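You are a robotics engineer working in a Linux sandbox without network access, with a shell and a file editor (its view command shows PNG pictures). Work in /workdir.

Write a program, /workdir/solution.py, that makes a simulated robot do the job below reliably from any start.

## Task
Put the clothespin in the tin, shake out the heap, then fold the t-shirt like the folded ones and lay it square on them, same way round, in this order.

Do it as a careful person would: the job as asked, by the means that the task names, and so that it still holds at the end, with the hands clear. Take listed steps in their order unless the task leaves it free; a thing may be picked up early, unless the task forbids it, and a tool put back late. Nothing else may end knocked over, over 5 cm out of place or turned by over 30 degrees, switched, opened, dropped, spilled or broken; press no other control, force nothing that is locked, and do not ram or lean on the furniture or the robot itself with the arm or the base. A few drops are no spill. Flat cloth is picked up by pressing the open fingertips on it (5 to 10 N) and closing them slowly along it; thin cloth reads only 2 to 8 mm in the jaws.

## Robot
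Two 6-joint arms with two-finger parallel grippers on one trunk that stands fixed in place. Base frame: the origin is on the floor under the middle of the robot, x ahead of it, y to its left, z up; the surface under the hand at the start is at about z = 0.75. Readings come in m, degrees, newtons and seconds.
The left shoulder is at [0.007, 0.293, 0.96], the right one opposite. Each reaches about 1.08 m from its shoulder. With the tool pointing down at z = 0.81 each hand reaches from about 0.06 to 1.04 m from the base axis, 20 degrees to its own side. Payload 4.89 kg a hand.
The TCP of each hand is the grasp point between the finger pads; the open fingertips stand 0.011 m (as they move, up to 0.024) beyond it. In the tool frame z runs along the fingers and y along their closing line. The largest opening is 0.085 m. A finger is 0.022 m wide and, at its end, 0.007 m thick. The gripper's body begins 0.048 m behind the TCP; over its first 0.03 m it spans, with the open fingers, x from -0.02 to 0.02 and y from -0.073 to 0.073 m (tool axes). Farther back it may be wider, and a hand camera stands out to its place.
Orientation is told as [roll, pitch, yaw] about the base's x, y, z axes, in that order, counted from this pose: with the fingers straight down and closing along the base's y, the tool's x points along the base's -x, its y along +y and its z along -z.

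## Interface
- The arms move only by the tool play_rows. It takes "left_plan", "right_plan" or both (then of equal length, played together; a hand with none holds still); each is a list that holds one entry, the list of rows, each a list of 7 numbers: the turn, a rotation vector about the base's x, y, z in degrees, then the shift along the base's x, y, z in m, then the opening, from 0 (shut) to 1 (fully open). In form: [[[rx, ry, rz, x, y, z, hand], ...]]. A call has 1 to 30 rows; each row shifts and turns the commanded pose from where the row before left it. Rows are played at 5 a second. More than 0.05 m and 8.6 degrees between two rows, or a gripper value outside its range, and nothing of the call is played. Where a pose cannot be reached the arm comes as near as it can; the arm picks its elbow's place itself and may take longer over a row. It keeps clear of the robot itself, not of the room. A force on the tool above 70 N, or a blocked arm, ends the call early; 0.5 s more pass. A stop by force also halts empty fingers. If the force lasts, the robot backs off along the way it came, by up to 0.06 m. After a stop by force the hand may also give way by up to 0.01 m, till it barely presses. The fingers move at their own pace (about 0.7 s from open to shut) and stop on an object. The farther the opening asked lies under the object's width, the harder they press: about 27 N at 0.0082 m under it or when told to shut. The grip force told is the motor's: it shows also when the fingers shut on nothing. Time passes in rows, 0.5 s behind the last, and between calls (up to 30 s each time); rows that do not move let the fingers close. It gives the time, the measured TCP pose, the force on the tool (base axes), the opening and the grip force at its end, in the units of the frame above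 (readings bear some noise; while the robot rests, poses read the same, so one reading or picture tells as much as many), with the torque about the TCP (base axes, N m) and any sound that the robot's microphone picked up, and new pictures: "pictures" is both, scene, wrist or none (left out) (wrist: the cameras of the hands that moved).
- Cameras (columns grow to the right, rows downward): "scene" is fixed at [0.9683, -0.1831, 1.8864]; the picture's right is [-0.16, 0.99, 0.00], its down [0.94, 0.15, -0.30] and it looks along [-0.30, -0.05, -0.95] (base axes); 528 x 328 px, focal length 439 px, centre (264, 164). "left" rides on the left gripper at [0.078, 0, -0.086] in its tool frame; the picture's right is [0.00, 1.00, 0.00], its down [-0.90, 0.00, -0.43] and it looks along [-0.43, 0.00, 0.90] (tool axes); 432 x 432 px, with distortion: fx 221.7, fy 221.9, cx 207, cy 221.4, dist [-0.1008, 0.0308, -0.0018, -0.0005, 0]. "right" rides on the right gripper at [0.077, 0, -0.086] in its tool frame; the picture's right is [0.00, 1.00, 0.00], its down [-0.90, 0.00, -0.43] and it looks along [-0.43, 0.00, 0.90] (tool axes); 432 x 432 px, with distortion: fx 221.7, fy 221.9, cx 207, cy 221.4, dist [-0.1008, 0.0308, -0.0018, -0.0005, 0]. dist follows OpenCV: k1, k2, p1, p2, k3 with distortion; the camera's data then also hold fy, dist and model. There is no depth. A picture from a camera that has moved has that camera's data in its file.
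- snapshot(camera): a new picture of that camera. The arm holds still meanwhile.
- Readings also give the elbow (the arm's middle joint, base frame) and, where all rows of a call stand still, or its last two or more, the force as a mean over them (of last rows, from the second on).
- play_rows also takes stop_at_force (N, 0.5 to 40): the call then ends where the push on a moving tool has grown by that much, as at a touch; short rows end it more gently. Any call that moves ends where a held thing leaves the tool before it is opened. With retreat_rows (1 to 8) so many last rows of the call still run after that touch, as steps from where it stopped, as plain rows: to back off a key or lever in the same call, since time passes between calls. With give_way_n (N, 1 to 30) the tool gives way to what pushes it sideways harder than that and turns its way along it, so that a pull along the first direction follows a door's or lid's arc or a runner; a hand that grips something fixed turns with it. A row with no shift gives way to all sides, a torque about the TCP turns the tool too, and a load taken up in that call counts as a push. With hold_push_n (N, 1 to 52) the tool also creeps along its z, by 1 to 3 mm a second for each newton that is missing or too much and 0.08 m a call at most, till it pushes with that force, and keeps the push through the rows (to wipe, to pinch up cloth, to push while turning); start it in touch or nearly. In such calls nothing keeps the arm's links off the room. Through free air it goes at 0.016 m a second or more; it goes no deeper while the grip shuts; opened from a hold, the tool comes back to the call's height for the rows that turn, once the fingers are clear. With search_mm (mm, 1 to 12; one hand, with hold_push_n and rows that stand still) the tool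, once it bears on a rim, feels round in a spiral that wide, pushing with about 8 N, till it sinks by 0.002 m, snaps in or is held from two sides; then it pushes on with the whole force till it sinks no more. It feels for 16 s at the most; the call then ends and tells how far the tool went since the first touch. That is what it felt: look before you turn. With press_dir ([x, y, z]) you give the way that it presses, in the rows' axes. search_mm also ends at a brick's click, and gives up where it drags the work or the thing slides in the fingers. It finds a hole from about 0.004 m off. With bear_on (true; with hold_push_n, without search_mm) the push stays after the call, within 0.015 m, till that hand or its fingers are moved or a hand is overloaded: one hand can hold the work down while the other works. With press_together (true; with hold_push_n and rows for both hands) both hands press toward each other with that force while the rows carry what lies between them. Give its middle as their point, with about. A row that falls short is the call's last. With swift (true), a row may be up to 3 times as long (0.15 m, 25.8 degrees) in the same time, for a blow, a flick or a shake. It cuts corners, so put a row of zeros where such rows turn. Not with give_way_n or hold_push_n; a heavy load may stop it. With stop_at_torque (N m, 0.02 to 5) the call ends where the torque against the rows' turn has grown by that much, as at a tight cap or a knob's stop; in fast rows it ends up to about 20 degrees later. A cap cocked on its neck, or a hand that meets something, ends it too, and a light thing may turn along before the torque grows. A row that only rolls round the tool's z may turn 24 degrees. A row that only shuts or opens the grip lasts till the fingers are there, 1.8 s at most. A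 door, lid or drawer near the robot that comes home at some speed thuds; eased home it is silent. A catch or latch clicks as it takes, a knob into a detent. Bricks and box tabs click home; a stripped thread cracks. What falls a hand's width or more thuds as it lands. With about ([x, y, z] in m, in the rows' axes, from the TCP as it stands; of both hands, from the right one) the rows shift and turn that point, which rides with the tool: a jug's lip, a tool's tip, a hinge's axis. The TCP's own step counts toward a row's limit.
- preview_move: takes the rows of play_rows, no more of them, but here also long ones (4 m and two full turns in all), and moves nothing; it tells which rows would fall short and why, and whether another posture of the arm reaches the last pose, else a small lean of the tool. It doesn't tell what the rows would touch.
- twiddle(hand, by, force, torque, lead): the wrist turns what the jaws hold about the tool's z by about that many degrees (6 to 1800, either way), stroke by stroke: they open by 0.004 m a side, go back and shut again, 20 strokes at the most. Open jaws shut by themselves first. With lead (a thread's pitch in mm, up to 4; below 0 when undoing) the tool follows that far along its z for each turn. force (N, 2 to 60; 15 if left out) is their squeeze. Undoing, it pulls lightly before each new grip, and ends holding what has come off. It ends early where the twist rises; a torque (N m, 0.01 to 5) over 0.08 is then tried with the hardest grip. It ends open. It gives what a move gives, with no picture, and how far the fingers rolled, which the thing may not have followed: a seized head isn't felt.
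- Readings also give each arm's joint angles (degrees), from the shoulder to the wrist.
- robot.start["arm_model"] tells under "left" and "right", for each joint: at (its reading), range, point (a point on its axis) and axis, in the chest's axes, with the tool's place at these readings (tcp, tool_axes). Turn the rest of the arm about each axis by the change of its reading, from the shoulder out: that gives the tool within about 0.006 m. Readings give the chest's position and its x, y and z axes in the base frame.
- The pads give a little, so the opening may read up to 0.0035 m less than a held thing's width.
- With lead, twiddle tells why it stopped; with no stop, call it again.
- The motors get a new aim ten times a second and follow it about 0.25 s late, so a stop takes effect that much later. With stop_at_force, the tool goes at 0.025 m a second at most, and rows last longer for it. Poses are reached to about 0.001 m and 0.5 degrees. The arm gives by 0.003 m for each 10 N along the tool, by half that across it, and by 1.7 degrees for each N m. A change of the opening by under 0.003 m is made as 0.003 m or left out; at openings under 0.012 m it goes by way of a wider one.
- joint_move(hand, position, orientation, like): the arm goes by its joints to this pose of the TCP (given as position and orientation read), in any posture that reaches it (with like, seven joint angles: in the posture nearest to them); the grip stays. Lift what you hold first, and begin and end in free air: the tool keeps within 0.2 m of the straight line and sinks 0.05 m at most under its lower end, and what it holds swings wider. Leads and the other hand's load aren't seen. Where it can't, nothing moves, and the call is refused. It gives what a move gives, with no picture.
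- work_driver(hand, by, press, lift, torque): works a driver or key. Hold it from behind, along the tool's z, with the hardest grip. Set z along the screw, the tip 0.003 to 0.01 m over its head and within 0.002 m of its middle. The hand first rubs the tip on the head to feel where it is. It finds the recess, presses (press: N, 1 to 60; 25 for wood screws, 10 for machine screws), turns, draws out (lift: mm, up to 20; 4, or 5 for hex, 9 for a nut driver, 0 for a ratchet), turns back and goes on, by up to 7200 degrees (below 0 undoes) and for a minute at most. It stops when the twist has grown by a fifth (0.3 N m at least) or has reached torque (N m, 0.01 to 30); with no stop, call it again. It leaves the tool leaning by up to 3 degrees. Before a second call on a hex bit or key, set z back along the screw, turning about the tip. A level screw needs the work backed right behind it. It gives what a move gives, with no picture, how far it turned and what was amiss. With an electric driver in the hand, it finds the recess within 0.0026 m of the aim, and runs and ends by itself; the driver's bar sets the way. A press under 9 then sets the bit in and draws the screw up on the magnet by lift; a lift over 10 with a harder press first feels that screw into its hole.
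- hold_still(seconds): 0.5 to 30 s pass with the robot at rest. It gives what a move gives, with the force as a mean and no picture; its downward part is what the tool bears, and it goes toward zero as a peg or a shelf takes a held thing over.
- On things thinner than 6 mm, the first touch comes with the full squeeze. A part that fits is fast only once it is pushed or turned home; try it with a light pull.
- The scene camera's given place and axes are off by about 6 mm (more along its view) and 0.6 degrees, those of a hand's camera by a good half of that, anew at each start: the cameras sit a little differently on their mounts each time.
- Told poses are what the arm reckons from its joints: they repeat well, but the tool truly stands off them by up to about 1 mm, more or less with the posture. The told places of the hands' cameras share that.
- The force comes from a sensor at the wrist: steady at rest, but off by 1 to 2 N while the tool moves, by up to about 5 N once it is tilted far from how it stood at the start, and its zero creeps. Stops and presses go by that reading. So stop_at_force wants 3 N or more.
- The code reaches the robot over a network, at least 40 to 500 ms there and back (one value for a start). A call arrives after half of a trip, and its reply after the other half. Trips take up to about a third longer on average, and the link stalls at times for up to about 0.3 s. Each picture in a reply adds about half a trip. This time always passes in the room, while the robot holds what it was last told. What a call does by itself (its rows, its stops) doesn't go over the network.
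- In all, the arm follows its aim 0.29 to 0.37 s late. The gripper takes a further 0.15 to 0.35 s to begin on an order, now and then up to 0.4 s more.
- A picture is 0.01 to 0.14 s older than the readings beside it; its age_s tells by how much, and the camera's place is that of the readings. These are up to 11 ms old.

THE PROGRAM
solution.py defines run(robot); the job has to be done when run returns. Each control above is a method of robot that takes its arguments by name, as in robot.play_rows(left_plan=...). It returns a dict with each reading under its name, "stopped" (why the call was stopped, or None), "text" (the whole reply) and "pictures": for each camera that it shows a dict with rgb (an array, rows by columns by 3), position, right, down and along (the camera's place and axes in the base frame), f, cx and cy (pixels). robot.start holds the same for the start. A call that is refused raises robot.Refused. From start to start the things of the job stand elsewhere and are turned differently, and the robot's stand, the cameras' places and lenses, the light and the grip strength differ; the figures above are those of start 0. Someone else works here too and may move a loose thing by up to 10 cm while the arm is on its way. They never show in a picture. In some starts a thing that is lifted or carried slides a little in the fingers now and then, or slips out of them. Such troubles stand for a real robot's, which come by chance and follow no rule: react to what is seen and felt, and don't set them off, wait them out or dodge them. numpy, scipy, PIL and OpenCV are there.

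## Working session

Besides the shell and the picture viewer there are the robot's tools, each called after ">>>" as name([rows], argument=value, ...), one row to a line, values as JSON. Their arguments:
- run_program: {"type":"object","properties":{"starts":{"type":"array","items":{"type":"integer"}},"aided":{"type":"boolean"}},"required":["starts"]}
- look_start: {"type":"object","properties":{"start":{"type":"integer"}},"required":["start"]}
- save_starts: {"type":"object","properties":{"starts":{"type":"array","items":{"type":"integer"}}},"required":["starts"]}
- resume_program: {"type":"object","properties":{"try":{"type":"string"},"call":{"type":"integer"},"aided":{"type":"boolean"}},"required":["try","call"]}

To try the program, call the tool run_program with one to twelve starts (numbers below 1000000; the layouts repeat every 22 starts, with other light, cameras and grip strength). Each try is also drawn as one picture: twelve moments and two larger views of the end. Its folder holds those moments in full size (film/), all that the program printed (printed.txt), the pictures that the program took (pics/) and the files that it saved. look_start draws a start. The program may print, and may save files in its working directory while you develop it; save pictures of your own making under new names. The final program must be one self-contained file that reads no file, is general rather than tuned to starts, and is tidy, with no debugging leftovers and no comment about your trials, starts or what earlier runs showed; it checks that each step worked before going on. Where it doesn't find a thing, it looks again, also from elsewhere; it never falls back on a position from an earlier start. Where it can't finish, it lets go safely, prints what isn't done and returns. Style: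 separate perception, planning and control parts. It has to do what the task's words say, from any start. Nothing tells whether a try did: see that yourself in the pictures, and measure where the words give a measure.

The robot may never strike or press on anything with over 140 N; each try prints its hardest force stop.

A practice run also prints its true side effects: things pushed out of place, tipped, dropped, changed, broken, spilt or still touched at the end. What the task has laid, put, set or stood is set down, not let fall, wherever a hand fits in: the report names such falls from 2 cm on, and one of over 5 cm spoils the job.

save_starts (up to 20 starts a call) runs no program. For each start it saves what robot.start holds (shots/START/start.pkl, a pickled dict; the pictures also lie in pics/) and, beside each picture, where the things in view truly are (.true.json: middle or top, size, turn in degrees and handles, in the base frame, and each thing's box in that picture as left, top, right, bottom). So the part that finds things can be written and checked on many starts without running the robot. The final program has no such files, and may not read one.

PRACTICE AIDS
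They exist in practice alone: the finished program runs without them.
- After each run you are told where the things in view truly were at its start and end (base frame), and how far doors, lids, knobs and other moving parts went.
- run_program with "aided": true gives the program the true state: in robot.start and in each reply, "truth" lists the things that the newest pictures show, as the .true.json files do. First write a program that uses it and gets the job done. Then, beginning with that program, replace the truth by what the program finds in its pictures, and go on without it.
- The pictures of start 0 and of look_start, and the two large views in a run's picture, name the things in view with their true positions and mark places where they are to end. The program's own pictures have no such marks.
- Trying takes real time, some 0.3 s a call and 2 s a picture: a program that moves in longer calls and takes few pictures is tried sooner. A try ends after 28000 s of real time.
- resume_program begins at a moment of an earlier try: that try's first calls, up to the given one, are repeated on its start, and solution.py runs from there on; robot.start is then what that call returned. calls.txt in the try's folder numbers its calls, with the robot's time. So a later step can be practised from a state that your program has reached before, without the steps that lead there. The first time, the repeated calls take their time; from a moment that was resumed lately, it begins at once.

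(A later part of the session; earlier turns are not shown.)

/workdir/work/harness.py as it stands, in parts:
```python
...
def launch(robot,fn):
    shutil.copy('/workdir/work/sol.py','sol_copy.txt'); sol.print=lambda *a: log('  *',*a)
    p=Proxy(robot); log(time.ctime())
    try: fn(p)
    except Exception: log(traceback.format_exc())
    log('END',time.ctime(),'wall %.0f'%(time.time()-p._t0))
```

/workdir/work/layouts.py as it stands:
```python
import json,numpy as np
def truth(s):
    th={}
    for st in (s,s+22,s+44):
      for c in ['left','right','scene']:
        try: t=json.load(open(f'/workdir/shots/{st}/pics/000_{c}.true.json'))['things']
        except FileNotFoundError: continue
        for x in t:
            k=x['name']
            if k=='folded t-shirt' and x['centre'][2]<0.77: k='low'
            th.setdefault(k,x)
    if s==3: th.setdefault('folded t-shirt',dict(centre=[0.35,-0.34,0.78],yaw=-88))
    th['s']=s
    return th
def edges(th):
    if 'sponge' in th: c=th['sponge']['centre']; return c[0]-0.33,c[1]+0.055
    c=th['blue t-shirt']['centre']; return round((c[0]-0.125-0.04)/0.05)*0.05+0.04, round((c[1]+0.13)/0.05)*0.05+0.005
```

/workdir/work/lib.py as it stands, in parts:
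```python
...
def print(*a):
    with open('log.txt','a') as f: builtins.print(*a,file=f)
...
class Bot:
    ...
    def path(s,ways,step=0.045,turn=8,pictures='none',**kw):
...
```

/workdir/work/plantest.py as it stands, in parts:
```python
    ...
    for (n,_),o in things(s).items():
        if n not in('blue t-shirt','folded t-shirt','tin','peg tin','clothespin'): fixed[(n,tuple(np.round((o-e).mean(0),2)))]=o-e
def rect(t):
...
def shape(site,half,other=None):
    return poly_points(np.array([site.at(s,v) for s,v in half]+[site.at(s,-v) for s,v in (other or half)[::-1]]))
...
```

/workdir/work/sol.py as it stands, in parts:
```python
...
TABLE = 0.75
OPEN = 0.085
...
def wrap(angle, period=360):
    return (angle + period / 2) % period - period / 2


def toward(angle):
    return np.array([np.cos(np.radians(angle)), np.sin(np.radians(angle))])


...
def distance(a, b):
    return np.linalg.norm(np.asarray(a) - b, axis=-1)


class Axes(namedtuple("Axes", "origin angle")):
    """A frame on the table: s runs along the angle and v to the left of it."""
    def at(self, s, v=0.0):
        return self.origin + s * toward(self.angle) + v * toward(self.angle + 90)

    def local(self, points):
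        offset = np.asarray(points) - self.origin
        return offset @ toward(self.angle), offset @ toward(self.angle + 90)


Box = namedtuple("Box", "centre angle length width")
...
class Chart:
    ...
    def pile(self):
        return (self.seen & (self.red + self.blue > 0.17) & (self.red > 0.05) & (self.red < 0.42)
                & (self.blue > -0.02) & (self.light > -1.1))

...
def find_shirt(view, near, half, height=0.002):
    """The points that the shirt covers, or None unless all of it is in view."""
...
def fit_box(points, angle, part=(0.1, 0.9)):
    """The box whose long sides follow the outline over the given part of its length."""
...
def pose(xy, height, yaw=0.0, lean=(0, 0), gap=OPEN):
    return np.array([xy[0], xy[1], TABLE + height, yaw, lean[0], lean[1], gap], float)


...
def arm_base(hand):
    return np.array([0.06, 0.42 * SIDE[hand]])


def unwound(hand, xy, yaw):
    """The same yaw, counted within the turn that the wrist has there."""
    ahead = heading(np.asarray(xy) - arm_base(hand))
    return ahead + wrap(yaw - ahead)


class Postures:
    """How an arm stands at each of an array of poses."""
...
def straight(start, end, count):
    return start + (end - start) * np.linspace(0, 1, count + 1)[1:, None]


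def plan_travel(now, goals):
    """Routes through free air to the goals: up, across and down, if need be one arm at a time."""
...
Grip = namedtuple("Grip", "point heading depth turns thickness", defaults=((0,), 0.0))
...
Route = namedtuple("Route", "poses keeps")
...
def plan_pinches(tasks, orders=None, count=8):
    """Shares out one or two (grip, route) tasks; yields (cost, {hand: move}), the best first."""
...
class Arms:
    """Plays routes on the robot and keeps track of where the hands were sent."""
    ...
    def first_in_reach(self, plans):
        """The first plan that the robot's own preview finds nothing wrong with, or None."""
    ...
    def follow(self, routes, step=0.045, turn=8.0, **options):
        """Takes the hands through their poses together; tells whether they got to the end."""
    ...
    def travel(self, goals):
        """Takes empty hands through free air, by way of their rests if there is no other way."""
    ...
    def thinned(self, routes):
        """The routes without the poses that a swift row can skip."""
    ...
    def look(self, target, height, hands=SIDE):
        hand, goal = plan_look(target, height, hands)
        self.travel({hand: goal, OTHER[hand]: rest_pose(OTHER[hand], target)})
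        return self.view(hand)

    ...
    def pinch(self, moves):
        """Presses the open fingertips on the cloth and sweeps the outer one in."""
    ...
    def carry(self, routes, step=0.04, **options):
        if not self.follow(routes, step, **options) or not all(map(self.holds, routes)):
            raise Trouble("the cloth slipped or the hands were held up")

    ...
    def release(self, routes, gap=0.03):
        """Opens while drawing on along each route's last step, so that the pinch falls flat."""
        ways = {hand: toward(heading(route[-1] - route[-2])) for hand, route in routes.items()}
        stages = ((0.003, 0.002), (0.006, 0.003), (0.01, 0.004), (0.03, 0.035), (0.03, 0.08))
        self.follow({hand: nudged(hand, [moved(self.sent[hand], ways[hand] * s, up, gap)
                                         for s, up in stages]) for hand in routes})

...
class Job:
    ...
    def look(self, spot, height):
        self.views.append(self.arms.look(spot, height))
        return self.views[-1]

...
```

View /workdir/work/o.png

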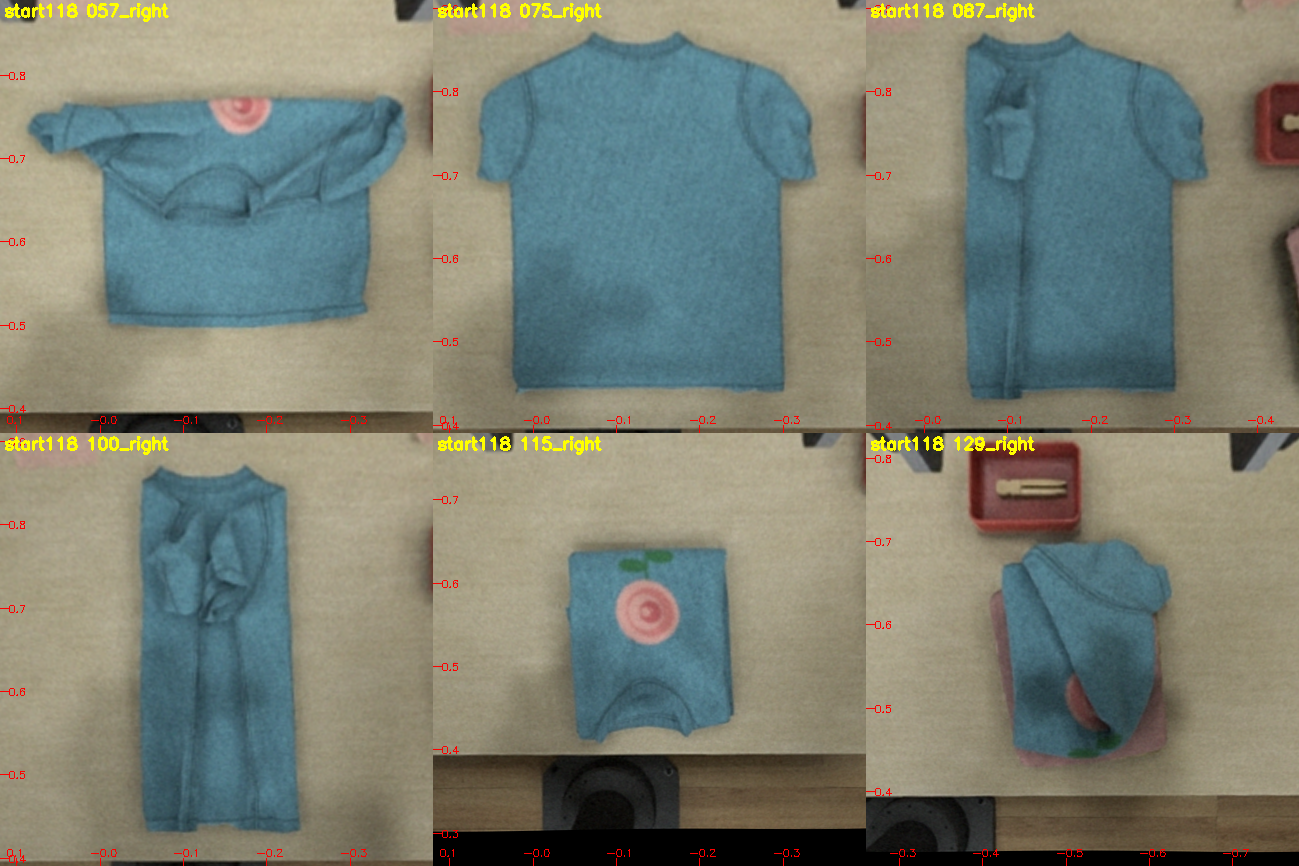

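```bash
cd /workdir/work; cat > t9.py <<'E'
from plantest import *
for s in range(22):
    th=truth(s); e=np.array(edges(th)); T=th['folded t-shirt']; N=th['peg tin']
    A=Axes(np.array(T['centre'][:2]),T['yaw']+90)
    d=[distance(A.at(x,0.07),arm_base('left')) for x in(-0.09,0.11)]
    r=[distance(A.at(x,-0.07),arm_base('right')) for x in(-0.09,0.11)]
    print(s,e,'pile',A.origin,round(A.angle),'rel',A.origin-e,'tin rel pile',np.array(A.local(N['top'][:2])),'L',np.round(d,2),'R',np.round(r,2))
E
python3 t9.py
```

```text
0 [0.54 0.26] pile [ 0.7 -0.6] 3 rel [ 0.16 -0.85] tin rel pile [ 0.22 -0.  ] L [1.1 1.2] R [0.6  0.79]
1 [0.49 0.11] pile [ 0.66 -0.76] 1 rel [ 0.17 -0.86] tin rel pile [0.21 0.02] L [1.22 1.31] R [0.65 0.82]
2 [0.49 0.4 ] pile [ 0.65 -0.46] 3 rel [ 0.16 -0.86] tin rel pile [0.22 0.02] L [0.95 1.06] R [0.52 0.71]
3 [0.19 0.51] pile [ 0.35 -0.38] 9 rel [ 0.16 -0.88] tin rel pile [ 0.22 -0.  ] L [0.77 0.81] R [0.22 0.41]
4 [0.19 0.71] pile [ 0.35 -0.22] -4 rel [ 0.16 -0.92] tin rel pile [0.2 0.1] L [0.6 0.7] R [0.24 0.41]
5 [0.34 0.56] pile [ 0.51 -0.32] 2 rel [ 0.17 -0.88] tin rel pile [0.2  0.02] L [0.77 0.87] R [0.37 0.57]
6 [0.39 0.3 ] pile [ 0.56 -0.61] 7 rel [ 0.17 -0.92] tin rel pile [0.2  0.04] L [1.05 1.12] R [0.5  0.66]
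7 [0.39 0.4 ] pile [ 0.56 -0.48] 4 rel [ 0.17 -0.88] tin rel pile [0.2 0. ] L [0.93 1.02] R [0.44 0.63]
8 [0.39 0.4 ] pile [ 0.55 -0.51] 7 rel [ 0.16 -0.92] tin rel pile [0.21 0.03] L [0.96 1.04] R [0.45 0.63]
9 [0.34 0.86] pile [ 0.51 -0.07] 5 rel [ 0.17 -0.92] tin rel pile [0.21 0.1 ] L [0.55 0.68] R [0.46 0.63]
10 [0.54 0.35] pile [ 0.69 -0.54] 1 rel [ 0.15 -0.89] tin rel pile [0.22 0.03] L [1.04 1.15] R [0.57 0.76]
11 [0.59 0.36] pile [ 0.75 -0.48] 5 rel [ 0.16 -0.84] tin rel pile [0.22 0.03] L [1.03 1.14] R [0.62 0.81]
12 [0.34 0.35] pile [ 0.51 -0.54] 3 rel [ 0.17 -0.9 ] tin rel pile [0.21 0.03] L [0.97 1.05] R [0.41 0.59]
13 [0.44 0.35] pile [ 0.6  -0.56] 7 rel [ 0.16 -0.92] tin rel pile [0.22 0.06] L [1.03 1.11] R [0.51 0.69]
14 [0.29 0.4 ] pile [ 0.45 -0.47] 3 rel [ 0.16 -0.88] tin rel pile [0.21 0.03] L [0.88 0.96] R [0.33 0.52]
15 [0.44 0.46] pile [ 0.6  -0.34] 8 rel [ 0.16 -0.8 ] tin rel pile [ 0.2  -0.09] L [0.83 0.93] R [0.46 0.66]
16 [0.49 0.51] pile [ 0.64 -0.34] 3 rel [ 0.15 -0.85] tin rel pile [0.21 0.  ] L [0.85 0.97] R [0.5 0.7]
17 [0.44 0.46] pile [ 0.6  -0.44] 2 rel [ 0.16 -0.89] tin rel pile [0.22 0.07] L [0.91 1.02] R [0.46 0.66]
18 [0.49 0.51] pile [ 0.65 -0.32] -4 rel [ 0.16 -0.82] tin rel pile [ 0.21 -0.01] L [0.83 0.98] R [0.5 0.7]
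19 [0.39 0.51] pile [ 0.55 -0.37] -2 rel [ 0.16 -0.87] tin rel pile [0.21 0.03] L [0.82 0.94] R [0.39 0.59]
20 [0.29 0.91] pile [0.45 0.01] 7 rel [ 0.16 -0.9 ] tin rel pile [0.23 0.08] L [0.46 0.59] R [0.46 0.63]
21 [0.39 0.35] pile [ 0.55 -0.43] 4 rel [ 0.16 -0.78] tin rel pile [ 0.21 -0.04] L [0.88 0.98] R [0.42 0.61]
```

```bash
cd /workdir/work; cat > exp.py <<'E'
import sol, numpy as np, os, json, fcntl, cv2
from sol import *
def take():
    with open('/workdir/work/queue.txt','r+') as f:
        fcntl.flock(f,fcntl.LOCK_EX); L=f.read().strip().split('\n'); f.seek(0); f.truncate(); f.write('\n'.join(L[1:])+'\n')
    return L[0]
shots=[]
def snap(arms,cam):
    im=arms.robot.snapshot(camera=cam)['pictures'][cam]['rgb']; shots.append(cv2.resize(im[:,:,::-1],(432,432))); cv2.imwrite('shots.png',np.hstack(shots))
def watch(target,z,frm):
    way=toward(frm); 
    return pose(target+0.25*way,z-TABLE,frm+180,-way*-0+(-way)*85,OPEN)
def transfer(arms,packet,pile,gv=0.0,head=0,depth=0.04,hang=0.245,side=True,end_lean=32,turn_sign=-1,top=0.042,**k):
    """gv: across offset of edge point; head: heading off the fold normal"""
    S,T=Axes(packet.centre,packet.angle),Axes(pile.centre,pile.angle)
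    edge=np.array([-packet.length/2,gv]); out=toward(180+head); g=edge-depth*out
    grip=Grip(S.at(*g),packet.angle+180+head,depth,(0,),0.002)
    turn=wrap(pile.angle-packet.angle); 
    plans=[]
    for turn in turn+np.array([0,360,-360]):
        if abs(turn)>270: continue
        back=-toward(grip.heading); back2=-toward(grip.heading+turn); goal=T.at(*(g+0.008*out)); f=hang/0.245
        lift=[pose(grip.point+s*back*f,h*f,grip.heading,gap=0) for s,h in((0.015,0.055),(0.065,0.125),(0.1,0.29))]
        lay=[pose(goal+s*f*back2,top+(h*f if s else h),grip.heading+turn,l*back2*end_lean/32,0) for s,h,l in((0.21,0.245,0),(0.21,0.195,0),(0.135,0.14,10),(0.045,0.06,22),(0,0.02,32))]
        poses=np.vstack([lift,straight(lift[-1],lay[0],8),lay[1:]])
        plans.append(plan_pinches([(grip,Route(poses,np.zeros(len(poses))))],[('right',)]))
    import heapq
    moves=arms.first_in_reach(heapq.merge(*plans,key=lambda p:p[0])); m=moves['right']
    arms.pinch(moves)
    arms.carry({'right':m.carry[:3]},0.035)
    arms.travel({'left':watch(m.carry[2,:2],0.9,75)}); snap(arms,'left')
    arms.carry({'right':m.carry[3:11]},0.035)
    arms.travel({'left':watch(np.array([0.62,-0.25]),0.95,100)}); snap(arms,'left')
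    arms.carry({'right':m.carry[11:13]},0.035); snap(arms,'left')
    arms.carry({'right':m.carry[13:]},0.035); snap(arms,'left')
    arms.release({'right':m.carry},0.045)
def run(robot):
    line=take(); sol.print('variant',line); arms=Arms(robot)
    packet=Box(np.array([0.53,-0.14]),183.0,0.2165,0.1835); pile=Box(np.array([0.552,-0.514]),7.5,0.214,0.177)
    eval(line)
    v=arms.look(pile.centre,0.36,['right']); shots.append(v.picture['rgb'][:,:,::-1]); cv2.imwrite('shots.png',np.hstack(shots))
    p=find_shirt(v,pile.centre,0.4,0.06); sol.print('laid',fit_box(p,pile.angle),len(p)*9e-6)
E
cat > queue.txt <<'E'
transfer(arms,packet,pile,gv=-0.09,head=40,depth=0.05,hang=0.29)
transfer(arms,packet,pile)
E
cat > ../solution.py <<'E'
import sys; sys.path.insert(0,'/workdir/work')
import harness, exp
def run(robot):
    harness.launch(robot, exp.run)
E
grep -n "^9[0-4] " ../runs/014_start118/calls.txt
```

```text
90:90 171.3 s play_rows
91:91 171.6 s snapshot
92:92 174.3 s play_rows
93:93 174.6 s snapshot
94:94 175.3 s preview_move
```

>>> resume_program(try="014_start118", call=93, aided=true)

```text
start 118: the program ran to its end; ended at 191 s after 7 calls; force stops 0; side effects: none; picture: runs/015_start118/film.png
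truly, at the start (base frame, m): clothespin middle [0.524, -0.11, 0.758], turned 43.0 degrees; peg tin top [0.754, -0.453, 0.754], turned -90.0 degrees; blue t-shirt middle [0.508, 0.245, 0.782], its own corners (two of the hem, then the upper outer ends) [[0.511, 0.166, 0.751], [0.504, 0.238, 0.751], [0.607, 0.293, 0.751], [0.43, 0.191, 0.751]], the middle of its top edge [0.532, 0.328, 0.755], 21% lying open; tin middle [0.754, -0.453, 0.767], turned -90.0 degrees; folded t-shirt middle [0.552, -0.513, 0.781], turned -83.0 degrees; folded t-shirt middle [0.554, -0.517, 0.76], turned -85.0 degrees; sponge middle [0.72, 0.35, 0.766]; wide three-petal cone middle [0.932, -0.404, 0.768], its own corners [[0.897, -0.37, 0.766], [0.904, -0.443, 0.759], [0.923, -0.443, 0.78], [0.958, -0.398, 0.753]], 49% lying open; pencil middle [0.8, 0.26, 0.754], turned -2.0 degrees; narrow three-petal cone middle [0.929, -0.486, 0.777], its own corners [[0.903, -0.457, 0.752], [0.917, -0.524, 0.752], [0.954, -0.514, 0.752], [0.959, -0.459, 0.751]], 67% lying open; rose stem middle [0.83, 0.205, 0.752], turned 2.0 degrees; rose stem middle [0.83, 0.17, 0.752], turned 0.0 degrees; paper offcut middle [0.851, 0.333, 0.75], its own corners [[0.831, 0.34, 0.75], [0.847, 0.303, 0.75], [0.85, 0.302, 0.75], [0.87, 0.358, 0.75]], 100% lying open
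truly, at the end (base frame, m): clothespin middle [0.756, -0.458, 0.762], turned 90.0 degrees; peg tin top [0.754, -0.453, 0.754], turned -90.0 degrees; blue t-shirt middle [0.511, -0.198, 0.78], its own corners (two of the hem, then the upper outer ends) [[0.557, -0.17, 0.752], [0.479, -0.122, 0.761], [0.514, -0.153, 0.819], [0.551, -0.197, 0.751]], the middle of its top edge [0.471, -0.118, 0.755], 20% lying open; folded t-shirt middle [0.552, -0.513, 0.781], turned -83.0 degrees; folded t-shirt middle [0.554, -0.517, 0.76], turned -85.0 degrees; sponge middle [0.72, 0.35, 0.766]; tin middle [0.754, -0.453, 0.767], turned -90.0 degrees; pencil middle [0.8, 0.26, 0.754], turned -2.0 degrees
```

>>> resume_program(try="014_start118", call=93, aided=true)

```text
start 118: the program ran to its end; ended at 188 s after 7 calls; force stops 0; side effects: none; picture: runs/016_start118/film.png
truly, at the start (base frame, m): clothespin middle [0.524, -0.11, 0.758], turned 43.0 degrees; peg tin top [0.754, -0.453, 0.754], turned -90.0 degrees; blue t-shirt middle [0.508, 0.245, 0.782], its own corners (two of the hem, then the upper outer ends) [[0.511, 0.166, 0.751], [0.504, 0.238, 0.751], [0.607, 0.293, 0.751], [0.43, 0.191, 0.751]], the middle of its top edge [0.532, 0.328, 0.755], 21% lying open; tin middle [0.754, -0.453, 0.767], turned -90.0 degrees; folded t-shirt middle [0.552, -0.513, 0.781], turned -83.0 degrees; folded t-shirt middle [0.554, -0.517, 0.76], turned -85.0 degrees; sponge middle [0.72, 0.35, 0.766]; wide three-petal cone middle [0.932, -0.404, 0.768], its own corners [[0.897, -0.37, 0.766], [0.904, -0.443, 0.759], [0.923, -0.443, 0.78], [0.958, -0.398, 0.753]], 49% lying open; pencil middle [0.8, 0.26, 0.754], turned -2.0 degrees; narrow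 three-petal cone middle [0.929, -0.486, 0.777], its own corners [[0.903, -0.457, 0.752], [0.917, -0.524, 0.752], [0.954, -0.514, 0.752], [0.959, -0.459, 0.751]], 67% lying open; rose stem middle [0.83, 0.205, 0.752], turned 2.0 degrees; rose stem middle [0.83, 0.17, 0.752], turned 0.0 degrees; paper offcut middle [0.851, 0.333, 0.75], its own corners [[0.831, 0.34, 0.75], [0.847, 0.303, 0.75], [0.85, 0.302, 0.75], [0.87, 0.358, 0.75]], 100% lying open
truly, at the end (base frame, m): clothespin middle [0.756, -0.458, 0.762], turned 90.0 degrees; peg tin top [0.754, -0.453, 0.754], turned -90.0 degrees; blue t-shirt middle [0.539, -0.148, 0.774], its own corners (two of the hem, then the upper outer ends) [[0.491, -0.166, 0.752], [0.48, -0.102, 0.756], [0.553, -0.066, 0.757], [0.499, -0.184, 0.774]], the middle of its top edge [0.46, -0.115, 0.752], 24% lying open; folded t-shirt middle [0.552, -0.513, 0.781], turned -83.0 degrees; folded t-shirt middle [0.554, -0.517, 0.76], turned -85.0 degrees; sponge middle [0.72, 0.35, 0.766]; tin middle [0.754, -0.453, 0.767], turned -90.0 degrees; pencil middle [0.8, 0.26, 0.754], turned -2.0 degrees
```

```bash
cd /workdir/runs; cat 015_start118/log.txt 016_start118/log.txt | grep -v '^      T' | cut -c1-220
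```

```text
Fri Dec 25 17:21:32 2026
  * variant transfer(arms,packet,pile,gv=-0.09,head=40,depth=0.05,hang=0.29)
#1 preview w0.6 every row is in reach
#2 179.3 w3 n9 travel<pinch<transfer L [0.52, 0.299, 1.061] [0, 0, 0] F[-0.9, 0.2, -0.3] o0.0853 R [0.621, -0.057, 0.849] [0, 0, 133] F[0.6, -0.2, 0.4] o0.0652 
#3 snapshot {'camera': 'right'} view<pinch<transfer
#4 181.4 w6 n4 pinch<transfer<<module> R [0.621, -0.056, 0.774] [0, 0, 133] F[-2.2, -1.3, 13.4] o0.0673 
#5 184.0 w19 n3 pinch<transfer<<module> R [0.596, -0.079, 0.782] [0, 0, 133] F[-0.7, -1.3, 8.3] o0.0072 
#6 187.1 w22 n11 carry<transfer<<module> R [0.51, -0.16, 1.117] [0, 0, 133] F[0.3, 0.2, -0.9] o0.0072 
#7 190.6 w16 n8 travel<transfer<<module> L [0.52, 0.399, 1.06] [0, 0, 0] F[-0.7, -0.3, 0.0] o0.0853 R [0.52, -0.4, 1.06] [0, 0, 0] F[0.6, 0.4, 0.1] o0.0850 
Traceback (most recent call last):
  File "/workdir/work/harness.py", line 38, in launch
    try: fn(p)
         ~~^^^
  File "/workdir/work/exp.py", line 40, in run
    eval(line)
    ~~~~^^^^^^
  File "<string>", line 1, in <module>
  File "/workdir/work/exp.py", line 31, in transfer
    arms.travel({'left':watch(m.carry[2,:2],0.9,75)}); snap(arms,'left')
    ~~~~~~~~~~~^^^^^^^^^^^^^^^^^^^^^^^^^^^^^^^^^^^^^^
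  File "/workdir/work/sol.py", line 800, in travel
    raise Trouble("the hands cannot get there")
sol.Trouble: the hands cannot get there

END Fri Dec 25 17:22:39 2026 wall 67
Fri Dec 25 17:23:29 2026
  * variant transfer(arms,packet,pile)
#1 preview w0.7 every row is in reach
#2 178.7 w3 n9 travel<pinch<transfer L [0.52, 0.299, 1.06] [0, 0, 0] F[-1.2, 0.1, -0.4] o0.0853 R [0.625, -0.137, 0.851] [0, 0, 93] F[0.0, -0.3, 0.4] o0.0562 
#3 snapshot {'camera': 'right'} view<pinch<transfer
#4 180.8 w7 n4 pinch<transfer<<module> R [0.626, -0.135, 0.773] [0, 0, 93] F[-0.6, -0.5, 5.3] o0.0565 
#5 182.2 w12 n3 pinch<transfer<<module> R [0.599, -0.136, 0.778] [0, 0, 93] F[1.5, 0.1, 4.5] o0.0058 
#6 185.1 w22 n10 carry<transfer<<module> R [0.498, -0.142, 1.064] [0, 0, 93] F[0.0, -0.5, -0.9] o0.0058 
#7 187.9 w15 n8 travel<transfer<<module> L [0.52, 0.4, 1.06] [0, 0, 0] F[-0.3, -0.5, -0.5] o0.0853 R [0.52, -0.399, 1.06] [0, 0, 0] F[0.2, 0.1, 0.5] o0.0853 
Traceback (most recent call last):
  File "/workdir/work/harness.py", line 38, in launch
    try: fn(p)
         ~~^^^
  File "/workdir/work/exp.py", line 40, in run
    eval(line)
    ~~~~^^^^^^
  File "<string>", line 1, in <module>
  File "/workdir/work/exp.py", line 31, in transfer
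    arms.travel({'left':watch(m.carry[2,:2],0.9,75)}); snap(arms,'left')
    ~~~~~~~~~~~^^^^^^^^^^^^^^^^^^^^^^^^^^^^^^^^^^^^^^
  File "/workdir/work/sol.py", line 800, in travel
    raise Trouble("the hands cannot get there")
sol.Trouble: the hands cannot get there

END Fri Dec 25 17:24:29 2026 wall 60
```

```bash
cd /workdir/work; python3 - <<'E'
s=open('exp.py').read()
i=s.index('def watch'); j=s.index('def transfer')
s=s[:i]+'''def watch(arms,target,z,frm):
    opts=[]
    for a in range(-60,61,10):
      for lean in(80,70,60,50):
        for d in(0.25,0.3,0.2,0.36):
          for yo in(0,180,90,-90):
            way=toward(frm+a); xy=target+d*way
            p=pose(xy,z-TABLE+d/np.tan(np.radians(lean)),unwound('left',xy,frm+a+yo),-way*lean,OPEN)
            opts.append((abs(a)/30+(80-lean)/20+abs(d-0.25)*10+abs(yo)/200,p))
    for c,p in sorted(opts,key=lambda o:o[0]):
        if not Postures('left',p[None]).fits[0]: continue
        r=plan_travel(arms.sent,{'left':p})
        if r: arms.follow(arms.thinned(r),0.12,22); return
'''+s[j:]
s=s.replace("arms.travel({'left':watch(m.carry[2,:2],0.9,75)})","watch(arms,m.carry[2,:2],0.92,75)").replace("arms.travel({'left':watch(np.array([0.62,-0.25]),0.95,100)})","watch(arms,np.array([0.62,-0.45]),0.92,100)")
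open('exp.py','w').write(s)
E
cat > queue.txt <<'E'
transfer(arms,packet,pile,gv=-0.09,head=40,depth=0.05,hang=0.29)
transfer(arms,packet,pile)
E
```

```text
(no output)
```

>>> resume_program(try="014_start118", call=93)

```text
start 118: the program ran to its end; ended at 210 s after 18 calls; force stops 0; side effects: none; picture: runs/017_start118/film.png
truly, at the start (base frame, m): clothespin middle [0.524, -0.11, 0.758], turned 43.0 degrees; peg tin top [0.754, -0.453, 0.754], turned -90.0 degrees; blue t-shirt middle [0.508, 0.245, 0.782], its own corners (two of the hem, then the upper outer ends) [[0.511, 0.166, 0.751], [0.504, 0.238, 0.751], [0.607, 0.293, 0.751], [0.43, 0.191, 0.751]], the middle of its top edge [0.532, 0.328, 0.755], 21% lying open; tin middle [0.754, -0.453, 0.767], turned -90.0 degrees; folded t-shirt middle [0.552, -0.513, 0.781], turned -83.0 degrees; folded t-shirt middle [0.554, -0.517, 0.76], turned -85.0 degrees; sponge middle [0.72, 0.35, 0.766]; wide three-petal cone middle [0.932, -0.404, 0.768], its own corners [[0.897, -0.37, 0.766], [0.904, -0.443, 0.759], [0.923, -0.443, 0.78], [0.958, -0.398, 0.753]], 49% lying open; pencil middle [0.8, 0.26, 0.754], turned -2.0 degrees; narrow three-petal cone middle [0.929, -0.486, 0.777], its own corners [[0.903, -0.457, 0.752], [0.917, -0.524, 0.752], [0.954, -0.514, 0.752], [0.959, -0.459, 0.751]], 67% lying open; rose stem middle [0.83, 0.205, 0.752], turned 2.0 degrees; rose stem middle [0.83, 0.17, 0.752], turned 0.0 degrees; paper offcut middle [0.851, 0.333, 0.75], its own corners [[0.831, 0.34, 0.75], [0.847, 0.303, 0.75], [0.85, 0.302, 0.75], [0.87, 0.358, 0.75]], 100% lying open
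truly, at the end (base frame, m): clothespin middle [0.756, -0.458, 0.762], turned 90.0 degrees; peg tin top [0.754, -0.453, 0.754], turned -90.0 degrees; blue t-shirt middle [0.557, -0.494, 0.802], its own corners (two of the hem, then the upper outer ends) [[0.612, -0.407, 0.752], [0.628, -0.518, 0.816], [0.548, -0.596, 0.799], [0.643, -0.358, 0.762]], the middle of its top edge [0.658, -0.52, 0.793], 31% lying open; folded t-shirt middle [0.552, -0.513, 0.781], turned -83.0 degrees; folded t-shirt middle [0.554, -0.517, 0.76], turned -85.0 degrees; tin middle [0.754, -0.453, 0.767], turned -90.0 degrees; sponge middle [0.72, 0.35, 0.766]; narrow three-petal cone middle [0.929, -0.486, 0.777], its own corners [[0.903, -0.457, 0.752], [0.917, -0.524, 0.752], [0.954, -0.514, 0.752], [0.959, -0.459, 0.751]], 67% lying open; wide three-petal cone middle [0.932, -0.404, 0.768], its own corners [[0.897, -0.37, 0.766], [0.904, -0.443, 0.759], [0.923, -0.443, 0.78], [0.958, -0.398, 0.753]], 49% lying open; pencil middle [0.8, 0.26, 0.754], turned -2.0 degrees
```

>>> resume_program(try="014_start118", call=93)

```text
start 118: the program ran to its end; ended at 209 s after 18 calls; force stops 0; side effects: none; picture: runs/018_start118/film.png
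truly, at the start (base frame, m): clothespin middle [0.524, -0.11, 0.758], turned 43.0 degrees; peg tin top [0.754, -0.453, 0.754], turned -90.0 degrees; blue t-shirt middle [0.508, 0.245, 0.782], its own corners (two of the hem, then the upper outer ends) [[0.511, 0.166, 0.751], [0.504, 0.238, 0.751], [0.607, 0.293, 0.751], [0.43, 0.191, 0.751]], the middle of its top edge [0.532, 0.328, 0.755], 21% lying open; tin middle [0.754, -0.453, 0.767], turned -90.0 degrees; folded t-shirt middle [0.552, -0.513, 0.781], turned -83.0 degrees; folded t-shirt middle [0.554, -0.517, 0.76], turned -85.0 degrees; sponge middle [0.72, 0.35, 0.766]; wide three-petal cone middle [0.932, -0.404, 0.768], its own corners [[0.897, -0.37, 0.766], [0.904, -0.443, 0.759], [0.923, -0.443, 0.78], [0.958, -0.398, 0.753]], 49% lying open; pencil middle [0.8, 0.26, 0.754], turned -2.0 degrees; narrow three-petal cone middle [0.929, -0.486, 0.777], its own corners [[0.903, -0.457, 0.752], [0.917, -0.524, 0.752], [0.954, -0.514, 0.752], [0.959, -0.459, 0.751]], 67% lying open; rose stem middle [0.83, 0.205, 0.752], turned 2.0 degrees; rose stem middle [0.83, 0.17, 0.752], turned 0.0 degrees; paper offcut middle [0.851, 0.333, 0.75], its own corners [[0.831, 0.34, 0.75], [0.847, 0.303, 0.75], [0.85, 0.302, 0.75], [0.87, 0.358, 0.75]], 100% lying open
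truly, at the end (base frame, m): clothespin middle [0.756, -0.458, 0.762], turned 90.0 degrees; peg tin top [0.754, -0.453, 0.754], turned -90.0 degrees; blue t-shirt middle [0.574, -0.513, 0.812], its own corners (two of the hem, then the upper outer ends) [[0.66, -0.474, 0.802], [0.611, -0.515, 0.794], [0.678, -0.585, 0.762], [0.587, -0.482, 0.817]], the middle of its top edge [0.653, -0.54, 0.794], 22% lying open; folded t-shirt middle [0.552, -0.513, 0.781], turned -83.0 degrees; folded t-shirt middle [0.554, -0.517, 0.76], turned -85.0 degrees; tin middle [0.754, -0.453, 0.767], turned -90.0 degrees; sponge middle [0.72, 0.35, 0.766]; narrow three-petal cone middle [0.929, -0.486, 0.777], its own corners [[0.903, -0.457, 0.752], [0.917, -0.524, 0.752], [0.954, -0.514, 0.752], [0.959, -0.459, 0.751]], 67% lying open; wide three-petal cone middle [0.932, -0.404, 0.768], its own corners [[0.897, -0.37, 0.766], [0.904, -0.443, 0.759], [0.923, -0.443, 0.78], [0.958, -0.398, 0.753]], 49% lying open; pencil middle [0.8, 0.26, 0.754], turned -2.0 degrees
```

```bash
cd /workdir/runs; cat 017_start118/log.txt 018_start118/log.txt | grep -v '^      T\|^#' | cut -c1-220; python3 -c "
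import cv2,numpy as np
cv2.imwrite('/workdir/work/o.png',cv2.resize(np.vstack([cv2.imread(d+'_start118/shots.png') for d in('017','018')]),None,fx=0.85,fy=0.85,interpolation=cv2.INTER_AREA))"
```

```text
Fri Dec 25 17:25:46 2026
  * variant transfer(arms,packet,pile,gv=-0.09,head=40,depth=0.05,hang=0.29)
  * laid Box(centre=array([ 0.556, -0.505]), angle=np.float64(20.533592033631386), length=np.float64(0.22065636707966038), width=np.float64(0.21342230074722202)) 0.040068
END Fri Dec 25 17:29:01 2026 wall 194
Fri Dec 25 17:29:54 2026
  * variant transfer(arms,packet,pile)
  * laid Box(centre=array([ 0.571, -0.515]), angle=np.float64(-4.0976424672492335), length=np.float64(0.21994959775836675), width=np.float64(0.144613505476954)) 0.031248
END Fri Dec 25 17:32:44 2026 wall 170
```

View /workdir/work/o.png

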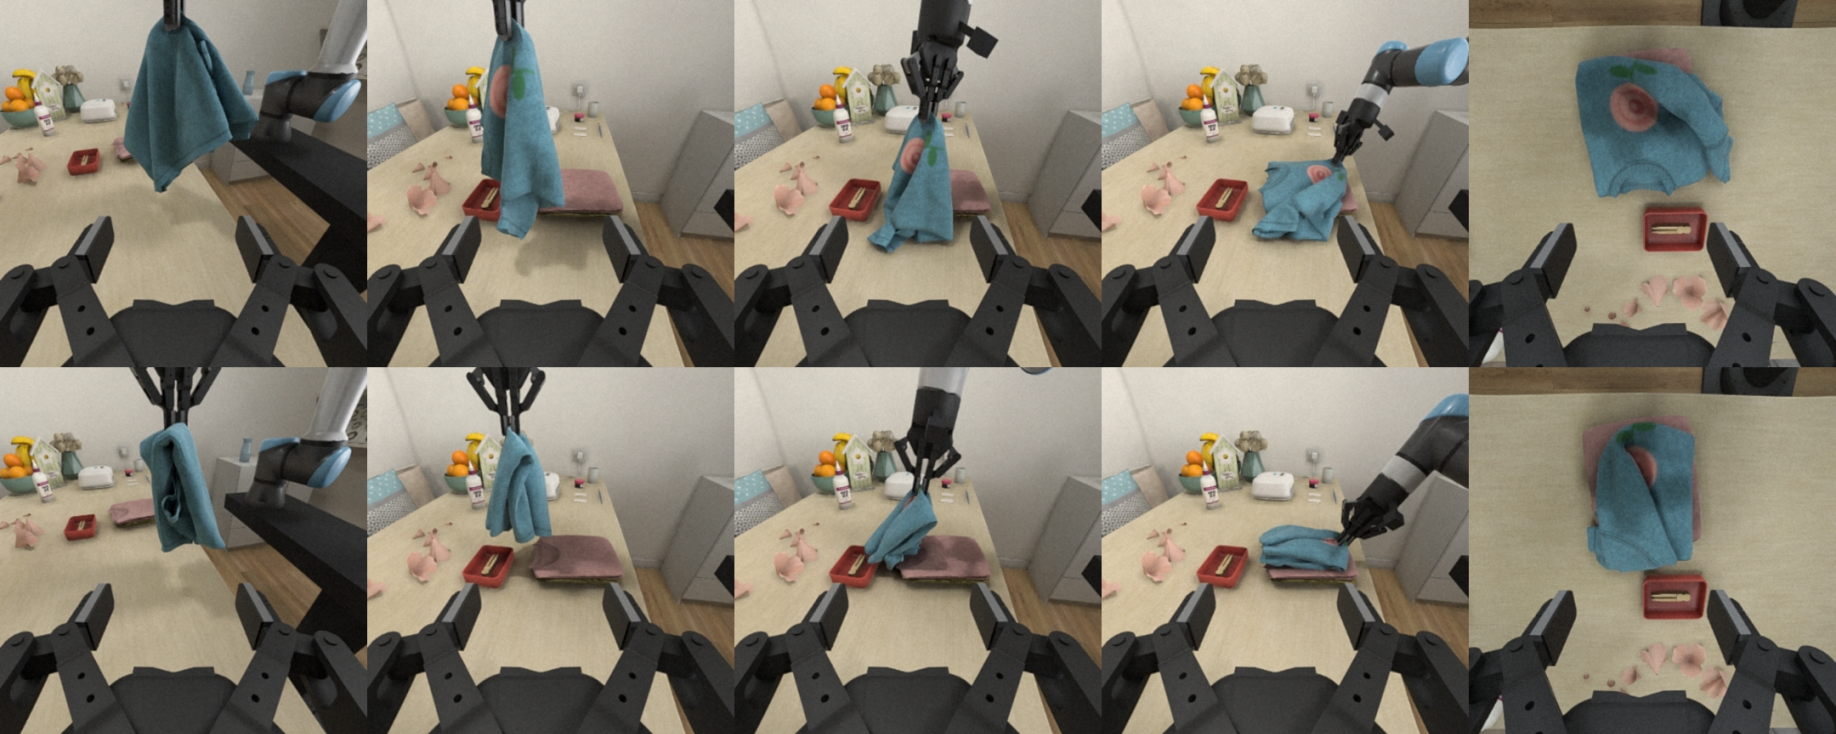

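```bash
cd /workdir/work; cat >> exp.py <<'E'
def tr2(arms,packet,pile,lift,lay,depth=0.04,top=0.042,off=0.0,look=True,step=0.035):
    """lift/lay: (s,h,lean); s>0 toward the collar, from the grip point"""
    import heapq
    S,T=Axes(packet.centre,packet.angle),Axes(pile.centre,pile.angle)
    grip=Grip(S.at(depth-packet.length/2),packet.angle+180,depth,(0,),0.002)
    plans=[]
    for turn in wrap(pile.angle-packet.angle)+np.array([0,360,-360]):
        if abs(turn)>270: continue
        a,b=toward(packet.angle),toward(pile.angle); goal=T.at(depth-0.008-packet.length/2+off)
        up=[pose(grip.point+s*a,h,grip.heading,l*a,0) for s,h,l in lift]
        dn=[pose(goal+s*b,top+h,grip.heading+turn,l*b,0) for s,h,l in lay]
        mid=straight(up[-1],dn[0],8)
        for p in mid: p[LEAN]=np.hypot(*up[-1][LEAN])*toward(p[YAW]+180)
        poses=np.vstack([up,mid[:-1],dn])
        plans.append(plan_pinches([(grip,Route(poses,np.zeros(len(poses))))],[('right',)]))
    moves=arms.first_in_reach(heapq.merge(*plans,key=lambda p:p[0])); m=moves['right']; n=len(lift)
    sol.print(np.hypot(*m.carry[:,LEAN].T).round())
    arms.pinch(moves)
    arms.carry({'right':m.carry[:n]},step)
    if look: watch(arms,m.carry[n-1,:2],0.92,75); snap(arms,'left')
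    arms.carry({'right':m.carry[n:n+8]},step)
    if look: watch(arms,np.array([0.62,-0.45]),0.92,100); snap(arms,'left')
    arms.carry({'right':m.carry[n+8:-2]},step); look and snap(arms,'left')
    arms.carry({'right':m.carry[-2:]},step); look and snap(arms,'left')
    arms.release({'right':m.carry},0.045)
E
cat > queue.txt <<'E'
tr2(arms,packet,pile,[(-0.01,0.04,20),(-0.02,0.1,40),(-0.02,0.2,50),(-0.02,0.28,50)],[(0.16,0.23,50),(0.16,0.18,50),(0.1,0.135,50),(0.04,0.065,50),(0,0.025,45)],off=-0.012)
tr2(arms,packet,pile,[(-0.01,0.04,0),(-0.02,0.1,0),(-0.02,0.2,0),(-0.02,0.28,0)],[(0.19,0.24,0),(0.19,0.19,0),(0.12,0.14,10),(0.04,0.065,22),(0,0.02,32)],off=-0.012)
E
cat > sh.py <<'E'
import cv2,numpy as np,sys,glob
ims=[]
for d in sys.argv[1:]:
    d=glob.glob('/workdir/runs/'+d+'*')[0]; print(d,''.join(l[:200] for l in open(d+'/log.txt') if l[0]!='#' and not l.startswith('      T') and not l.startswith('Fri') and not l.startswith('Sat')),[l for l in open(d+'/log.txt') if 'T blue' in l][-1:])
    try: im=cv2.imread(d+'/shots.png'); ims.append(np.hstack([im[:300,k*432+66:k*432+396] for k in range(im.shape[1]//432)]))
    except Exception: pass
w=max(i.shape[1] for i in ims); cv2.imwrite('/workdir/work/o.png',np.vstack([np.pad(i,((0,0),(0,w-i.shape[1]),(0,0))) for i in ims]))
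E
```

```text
(no output)
```

>>> resume_program(try="014_start118", call=93)

```text
start 118: the program ran to its end; ended at 212 s after 19 calls; force stops 0; side effects: none; picture: runs/019_start118/film.png
truly, at the start (base frame, m): clothespin middle [0.524, -0.11, 0.758], turned 43.0 degrees; peg tin top [0.754, -0.453, 0.754], turned -90.0 degrees; blue t-shirt middle [0.508, 0.245, 0.782], its own corners (two of the hem, then the upper outer ends) [[0.511, 0.166, 0.751], [0.504, 0.238, 0.751], [0.607, 0.293, 0.751], [0.43, 0.191, 0.751]], the middle of its top edge [0.532, 0.328, 0.755], 21% lying open; tin middle [0.754, -0.453, 0.767], turned -90.0 degrees; folded t-shirt middle [0.552, -0.513, 0.781], turned -83.0 degrees; folded t-shirt middle [0.554, -0.517, 0.76], turned -85.0 degrees; sponge middle [0.72, 0.35, 0.766]; wide three-petal cone middle [0.932, -0.404, 0.768], its own corners [[0.897, -0.37, 0.766], [0.904, -0.443, 0.759], [0.923, -0.443, 0.78], [0.958, -0.398, 0.753]], 49% lying open; pencil middle [0.8, 0.26, 0.754], turned -2.0 degrees; narrow three-petal cone middle [0.929, -0.486, 0.777], its own corners [[0.903, -0.457, 0.752], [0.917, -0.524, 0.752], [0.954, -0.514, 0.752], [0.959, -0.459, 0.751]], 67% lying open; rose stem middle [0.83, 0.205, 0.752], turned 2.0 degrees; rose stem middle [0.83, 0.17, 0.752], turned 0.0 degrees; paper offcut middle [0.851, 0.333, 0.75], its own corners [[0.831, 0.34, 0.75], [0.847, 0.303, 0.75], [0.85, 0.302, 0.75], [0.87, 0.358, 0.75]], 100% lying open
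truly, at the end (base frame, m): clothespin middle [0.756, -0.458, 0.762], turned 90.0 degrees; peg tin top [0.754, -0.453, 0.754], turned -90.0 degrees; blue t-shirt middle [0.55, -0.517, 0.813], its own corners (two of the hem, then the upper outer ends) [[0.618, -0.502, 0.808], [0.609, -0.498, 0.793], [0.595, -0.562, 0.796], [0.562, -0.478, 0.819]], the middle of its top edge [0.643, -0.524, 0.813], 23% lying open; folded t-shirt middle [0.552, -0.513, 0.781], turned -83.0 degrees; folded t-shirt middle [0.554, -0.517, 0.76], turned -85.0 degrees; tin middle [0.754, -0.453, 0.767], turned -90.0 degrees; sponge middle [0.72, 0.35, 0.766]; narrow three-petal cone middle [0.929, -0.486, 0.777], its own corners [[0.903, -0.457, 0.752], [0.917, -0.524, 0.752], [0.954, -0.514, 0.752], [0.959, -0.459, 0.751]], 67% lying open; wide three-petal cone middle [0.932, -0.404, 0.768], its own corners [[0.897, -0.37, 0.766], [0.904, -0.443, 0.759], [0.923, -0.443, 0.78], [0.958, -0.398, 0.753]], 49% lying open; pencil middle [0.8, 0.26, 0.754], turned -2.0 degrees
```

>>> resume_program(try="014_start118", call=93)

```text
start 118: the program ran to its end; ended at 210 s after 18 calls; force stops 0; side effects: none; picture: runs/020_start118/film.png
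truly, at the start (base frame, m): clothespin middle [0.524, -0.11, 0.758], turned 43.0 degrees; peg tin top [0.754, -0.453, 0.754], turned -90.0 degrees; blue t-shirt middle [0.508, 0.245, 0.782], its own corners (two of the hem, then the upper outer ends) [[0.511, 0.166, 0.751], [0.504, 0.238, 0.751], [0.607, 0.293, 0.751], [0.43, 0.191, 0.751]], the middle of its top edge [0.532, 0.328, 0.755], 21% lying open; tin middle [0.754, -0.453, 0.767], turned -90.0 degrees; folded t-shirt middle [0.552, -0.513, 0.781], turned -83.0 degrees; folded t-shirt middle [0.554, -0.517, 0.76], turned -85.0 degrees; sponge middle [0.72, 0.35, 0.766]; wide three-petal cone middle [0.932, -0.404, 0.768], its own corners [[0.897, -0.37, 0.766], [0.904, -0.443, 0.759], [0.923, -0.443, 0.78], [0.958, -0.398, 0.753]], 49% lying open; pencil middle [0.8, 0.26, 0.754], turned -2.0 degrees; narrow three-petal cone middle [0.929, -0.486, 0.777], its own corners [[0.903, -0.457, 0.752], [0.917, -0.524, 0.752], [0.954, -0.514, 0.752], [0.959, -0.459, 0.751]], 67% lying open; rose stem middle [0.83, 0.205, 0.752], turned 2.0 degrees; rose stem middle [0.83, 0.17, 0.752], turned 0.0 degrees; paper offcut middle [0.851, 0.333, 0.75], its own corners [[0.831, 0.34, 0.75], [0.847, 0.303, 0.75], [0.85, 0.302, 0.75], [0.87, 0.358, 0.75]], 100% lying open
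truly, at the end (base frame, m): clothespin middle [0.756, -0.458, 0.762], turned 90.0 degrees; peg tin top [0.754, -0.453, 0.754], turned -90.0 degrees; blue t-shirt middle [0.558, -0.519, 0.814], its own corners (two of the hem, then the upper outer ends) [[0.621, -0.487, 0.812], [0.591, -0.547, 0.793], [0.662, -0.581, 0.784], [0.569, -0.485, 0.823]], the middle of its top edge [0.637, -0.543, 0.793], 23% lying open; folded t-shirt middle [0.552, -0.513, 0.781], turned -83.0 degrees; folded t-shirt middle [0.554, -0.517, 0.76], turned -85.0 degrees; tin middle [0.754, -0.453, 0.767], turned -90.0 degrees; sponge middle [0.72, 0.35, 0.766]; narrow three-petal cone middle [0.929, -0.486, 0.777], its own corners [[0.903, -0.457, 0.752], [0.917, -0.524, 0.752], [0.954, -0.514, 0.752], [0.959, -0.459, 0.751]], 67% lying open; wide three-petal cone middle [0.932, -0.404, 0.768], its own corners [[0.897, -0.37, 0.766], [0.904, -0.443, 0.759], [0.923, -0.443, 0.78], [0.958, -0.398, 0.753]], 49% lying open; pencil middle [0.8, 0.26, 0.754], turned -2.0 degrees
```

```bash
cd /workdir/work; python3 sh.py 019 020
```

```text
/workdir/runs/019_start118   * variant tr2(arms,packet,pile,[(-0.01,0.04,20),(-0.02,0.1,40),(-0.02,0.2,50),(-0.02,0.28,50)],[(0.16,0.23,50),(0.16,0.18,50),(0.1,0.135,50),(0.04,0.065,50),(0,0.025,45)],off=-0.012)
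  * [20. 40. 50. 50. 50. 50. 50. 50. 50. 50. 50. 50. 50. 50. 40. 31.]
  * laid Box(centre=array([ 0.551, -0.518]), angle=np.float64(-3.1977289181387083), length=np.float64(0.2143502593801564), width=np.float64(0.1638563797361346)) 0.032814
END Fri Dec 25 17:37:39 2026 wall 185
 []
/workdir/runs/020_start118   * variant tr2(arms,packet,pile,[(-0.01,0.04,0),(-0.02,0.1,0),(-0.02,0.2,0),(-0.02,0.28,0)],[(0.19,0.24,0),(0.19,0.19,0),(0.12,0.14,10),(0.04,0.065,22),(0,0.02,32)],off=-0.012)
  * [ 0.  0.  0.  0.  0.  0.  0.  0.  0.  0.  0.  0.  0. 10. 22. 28.]
  * laid Box(centre=array([ 0.558, -0.523]), angle=np.float64(0.004501937632331088), length=np.float64(0.223498231403304), width=np.float64(0.15605407809798477)) 0.032814
END Fri Dec 25 17:41:14 2026 wall 172
 []
```

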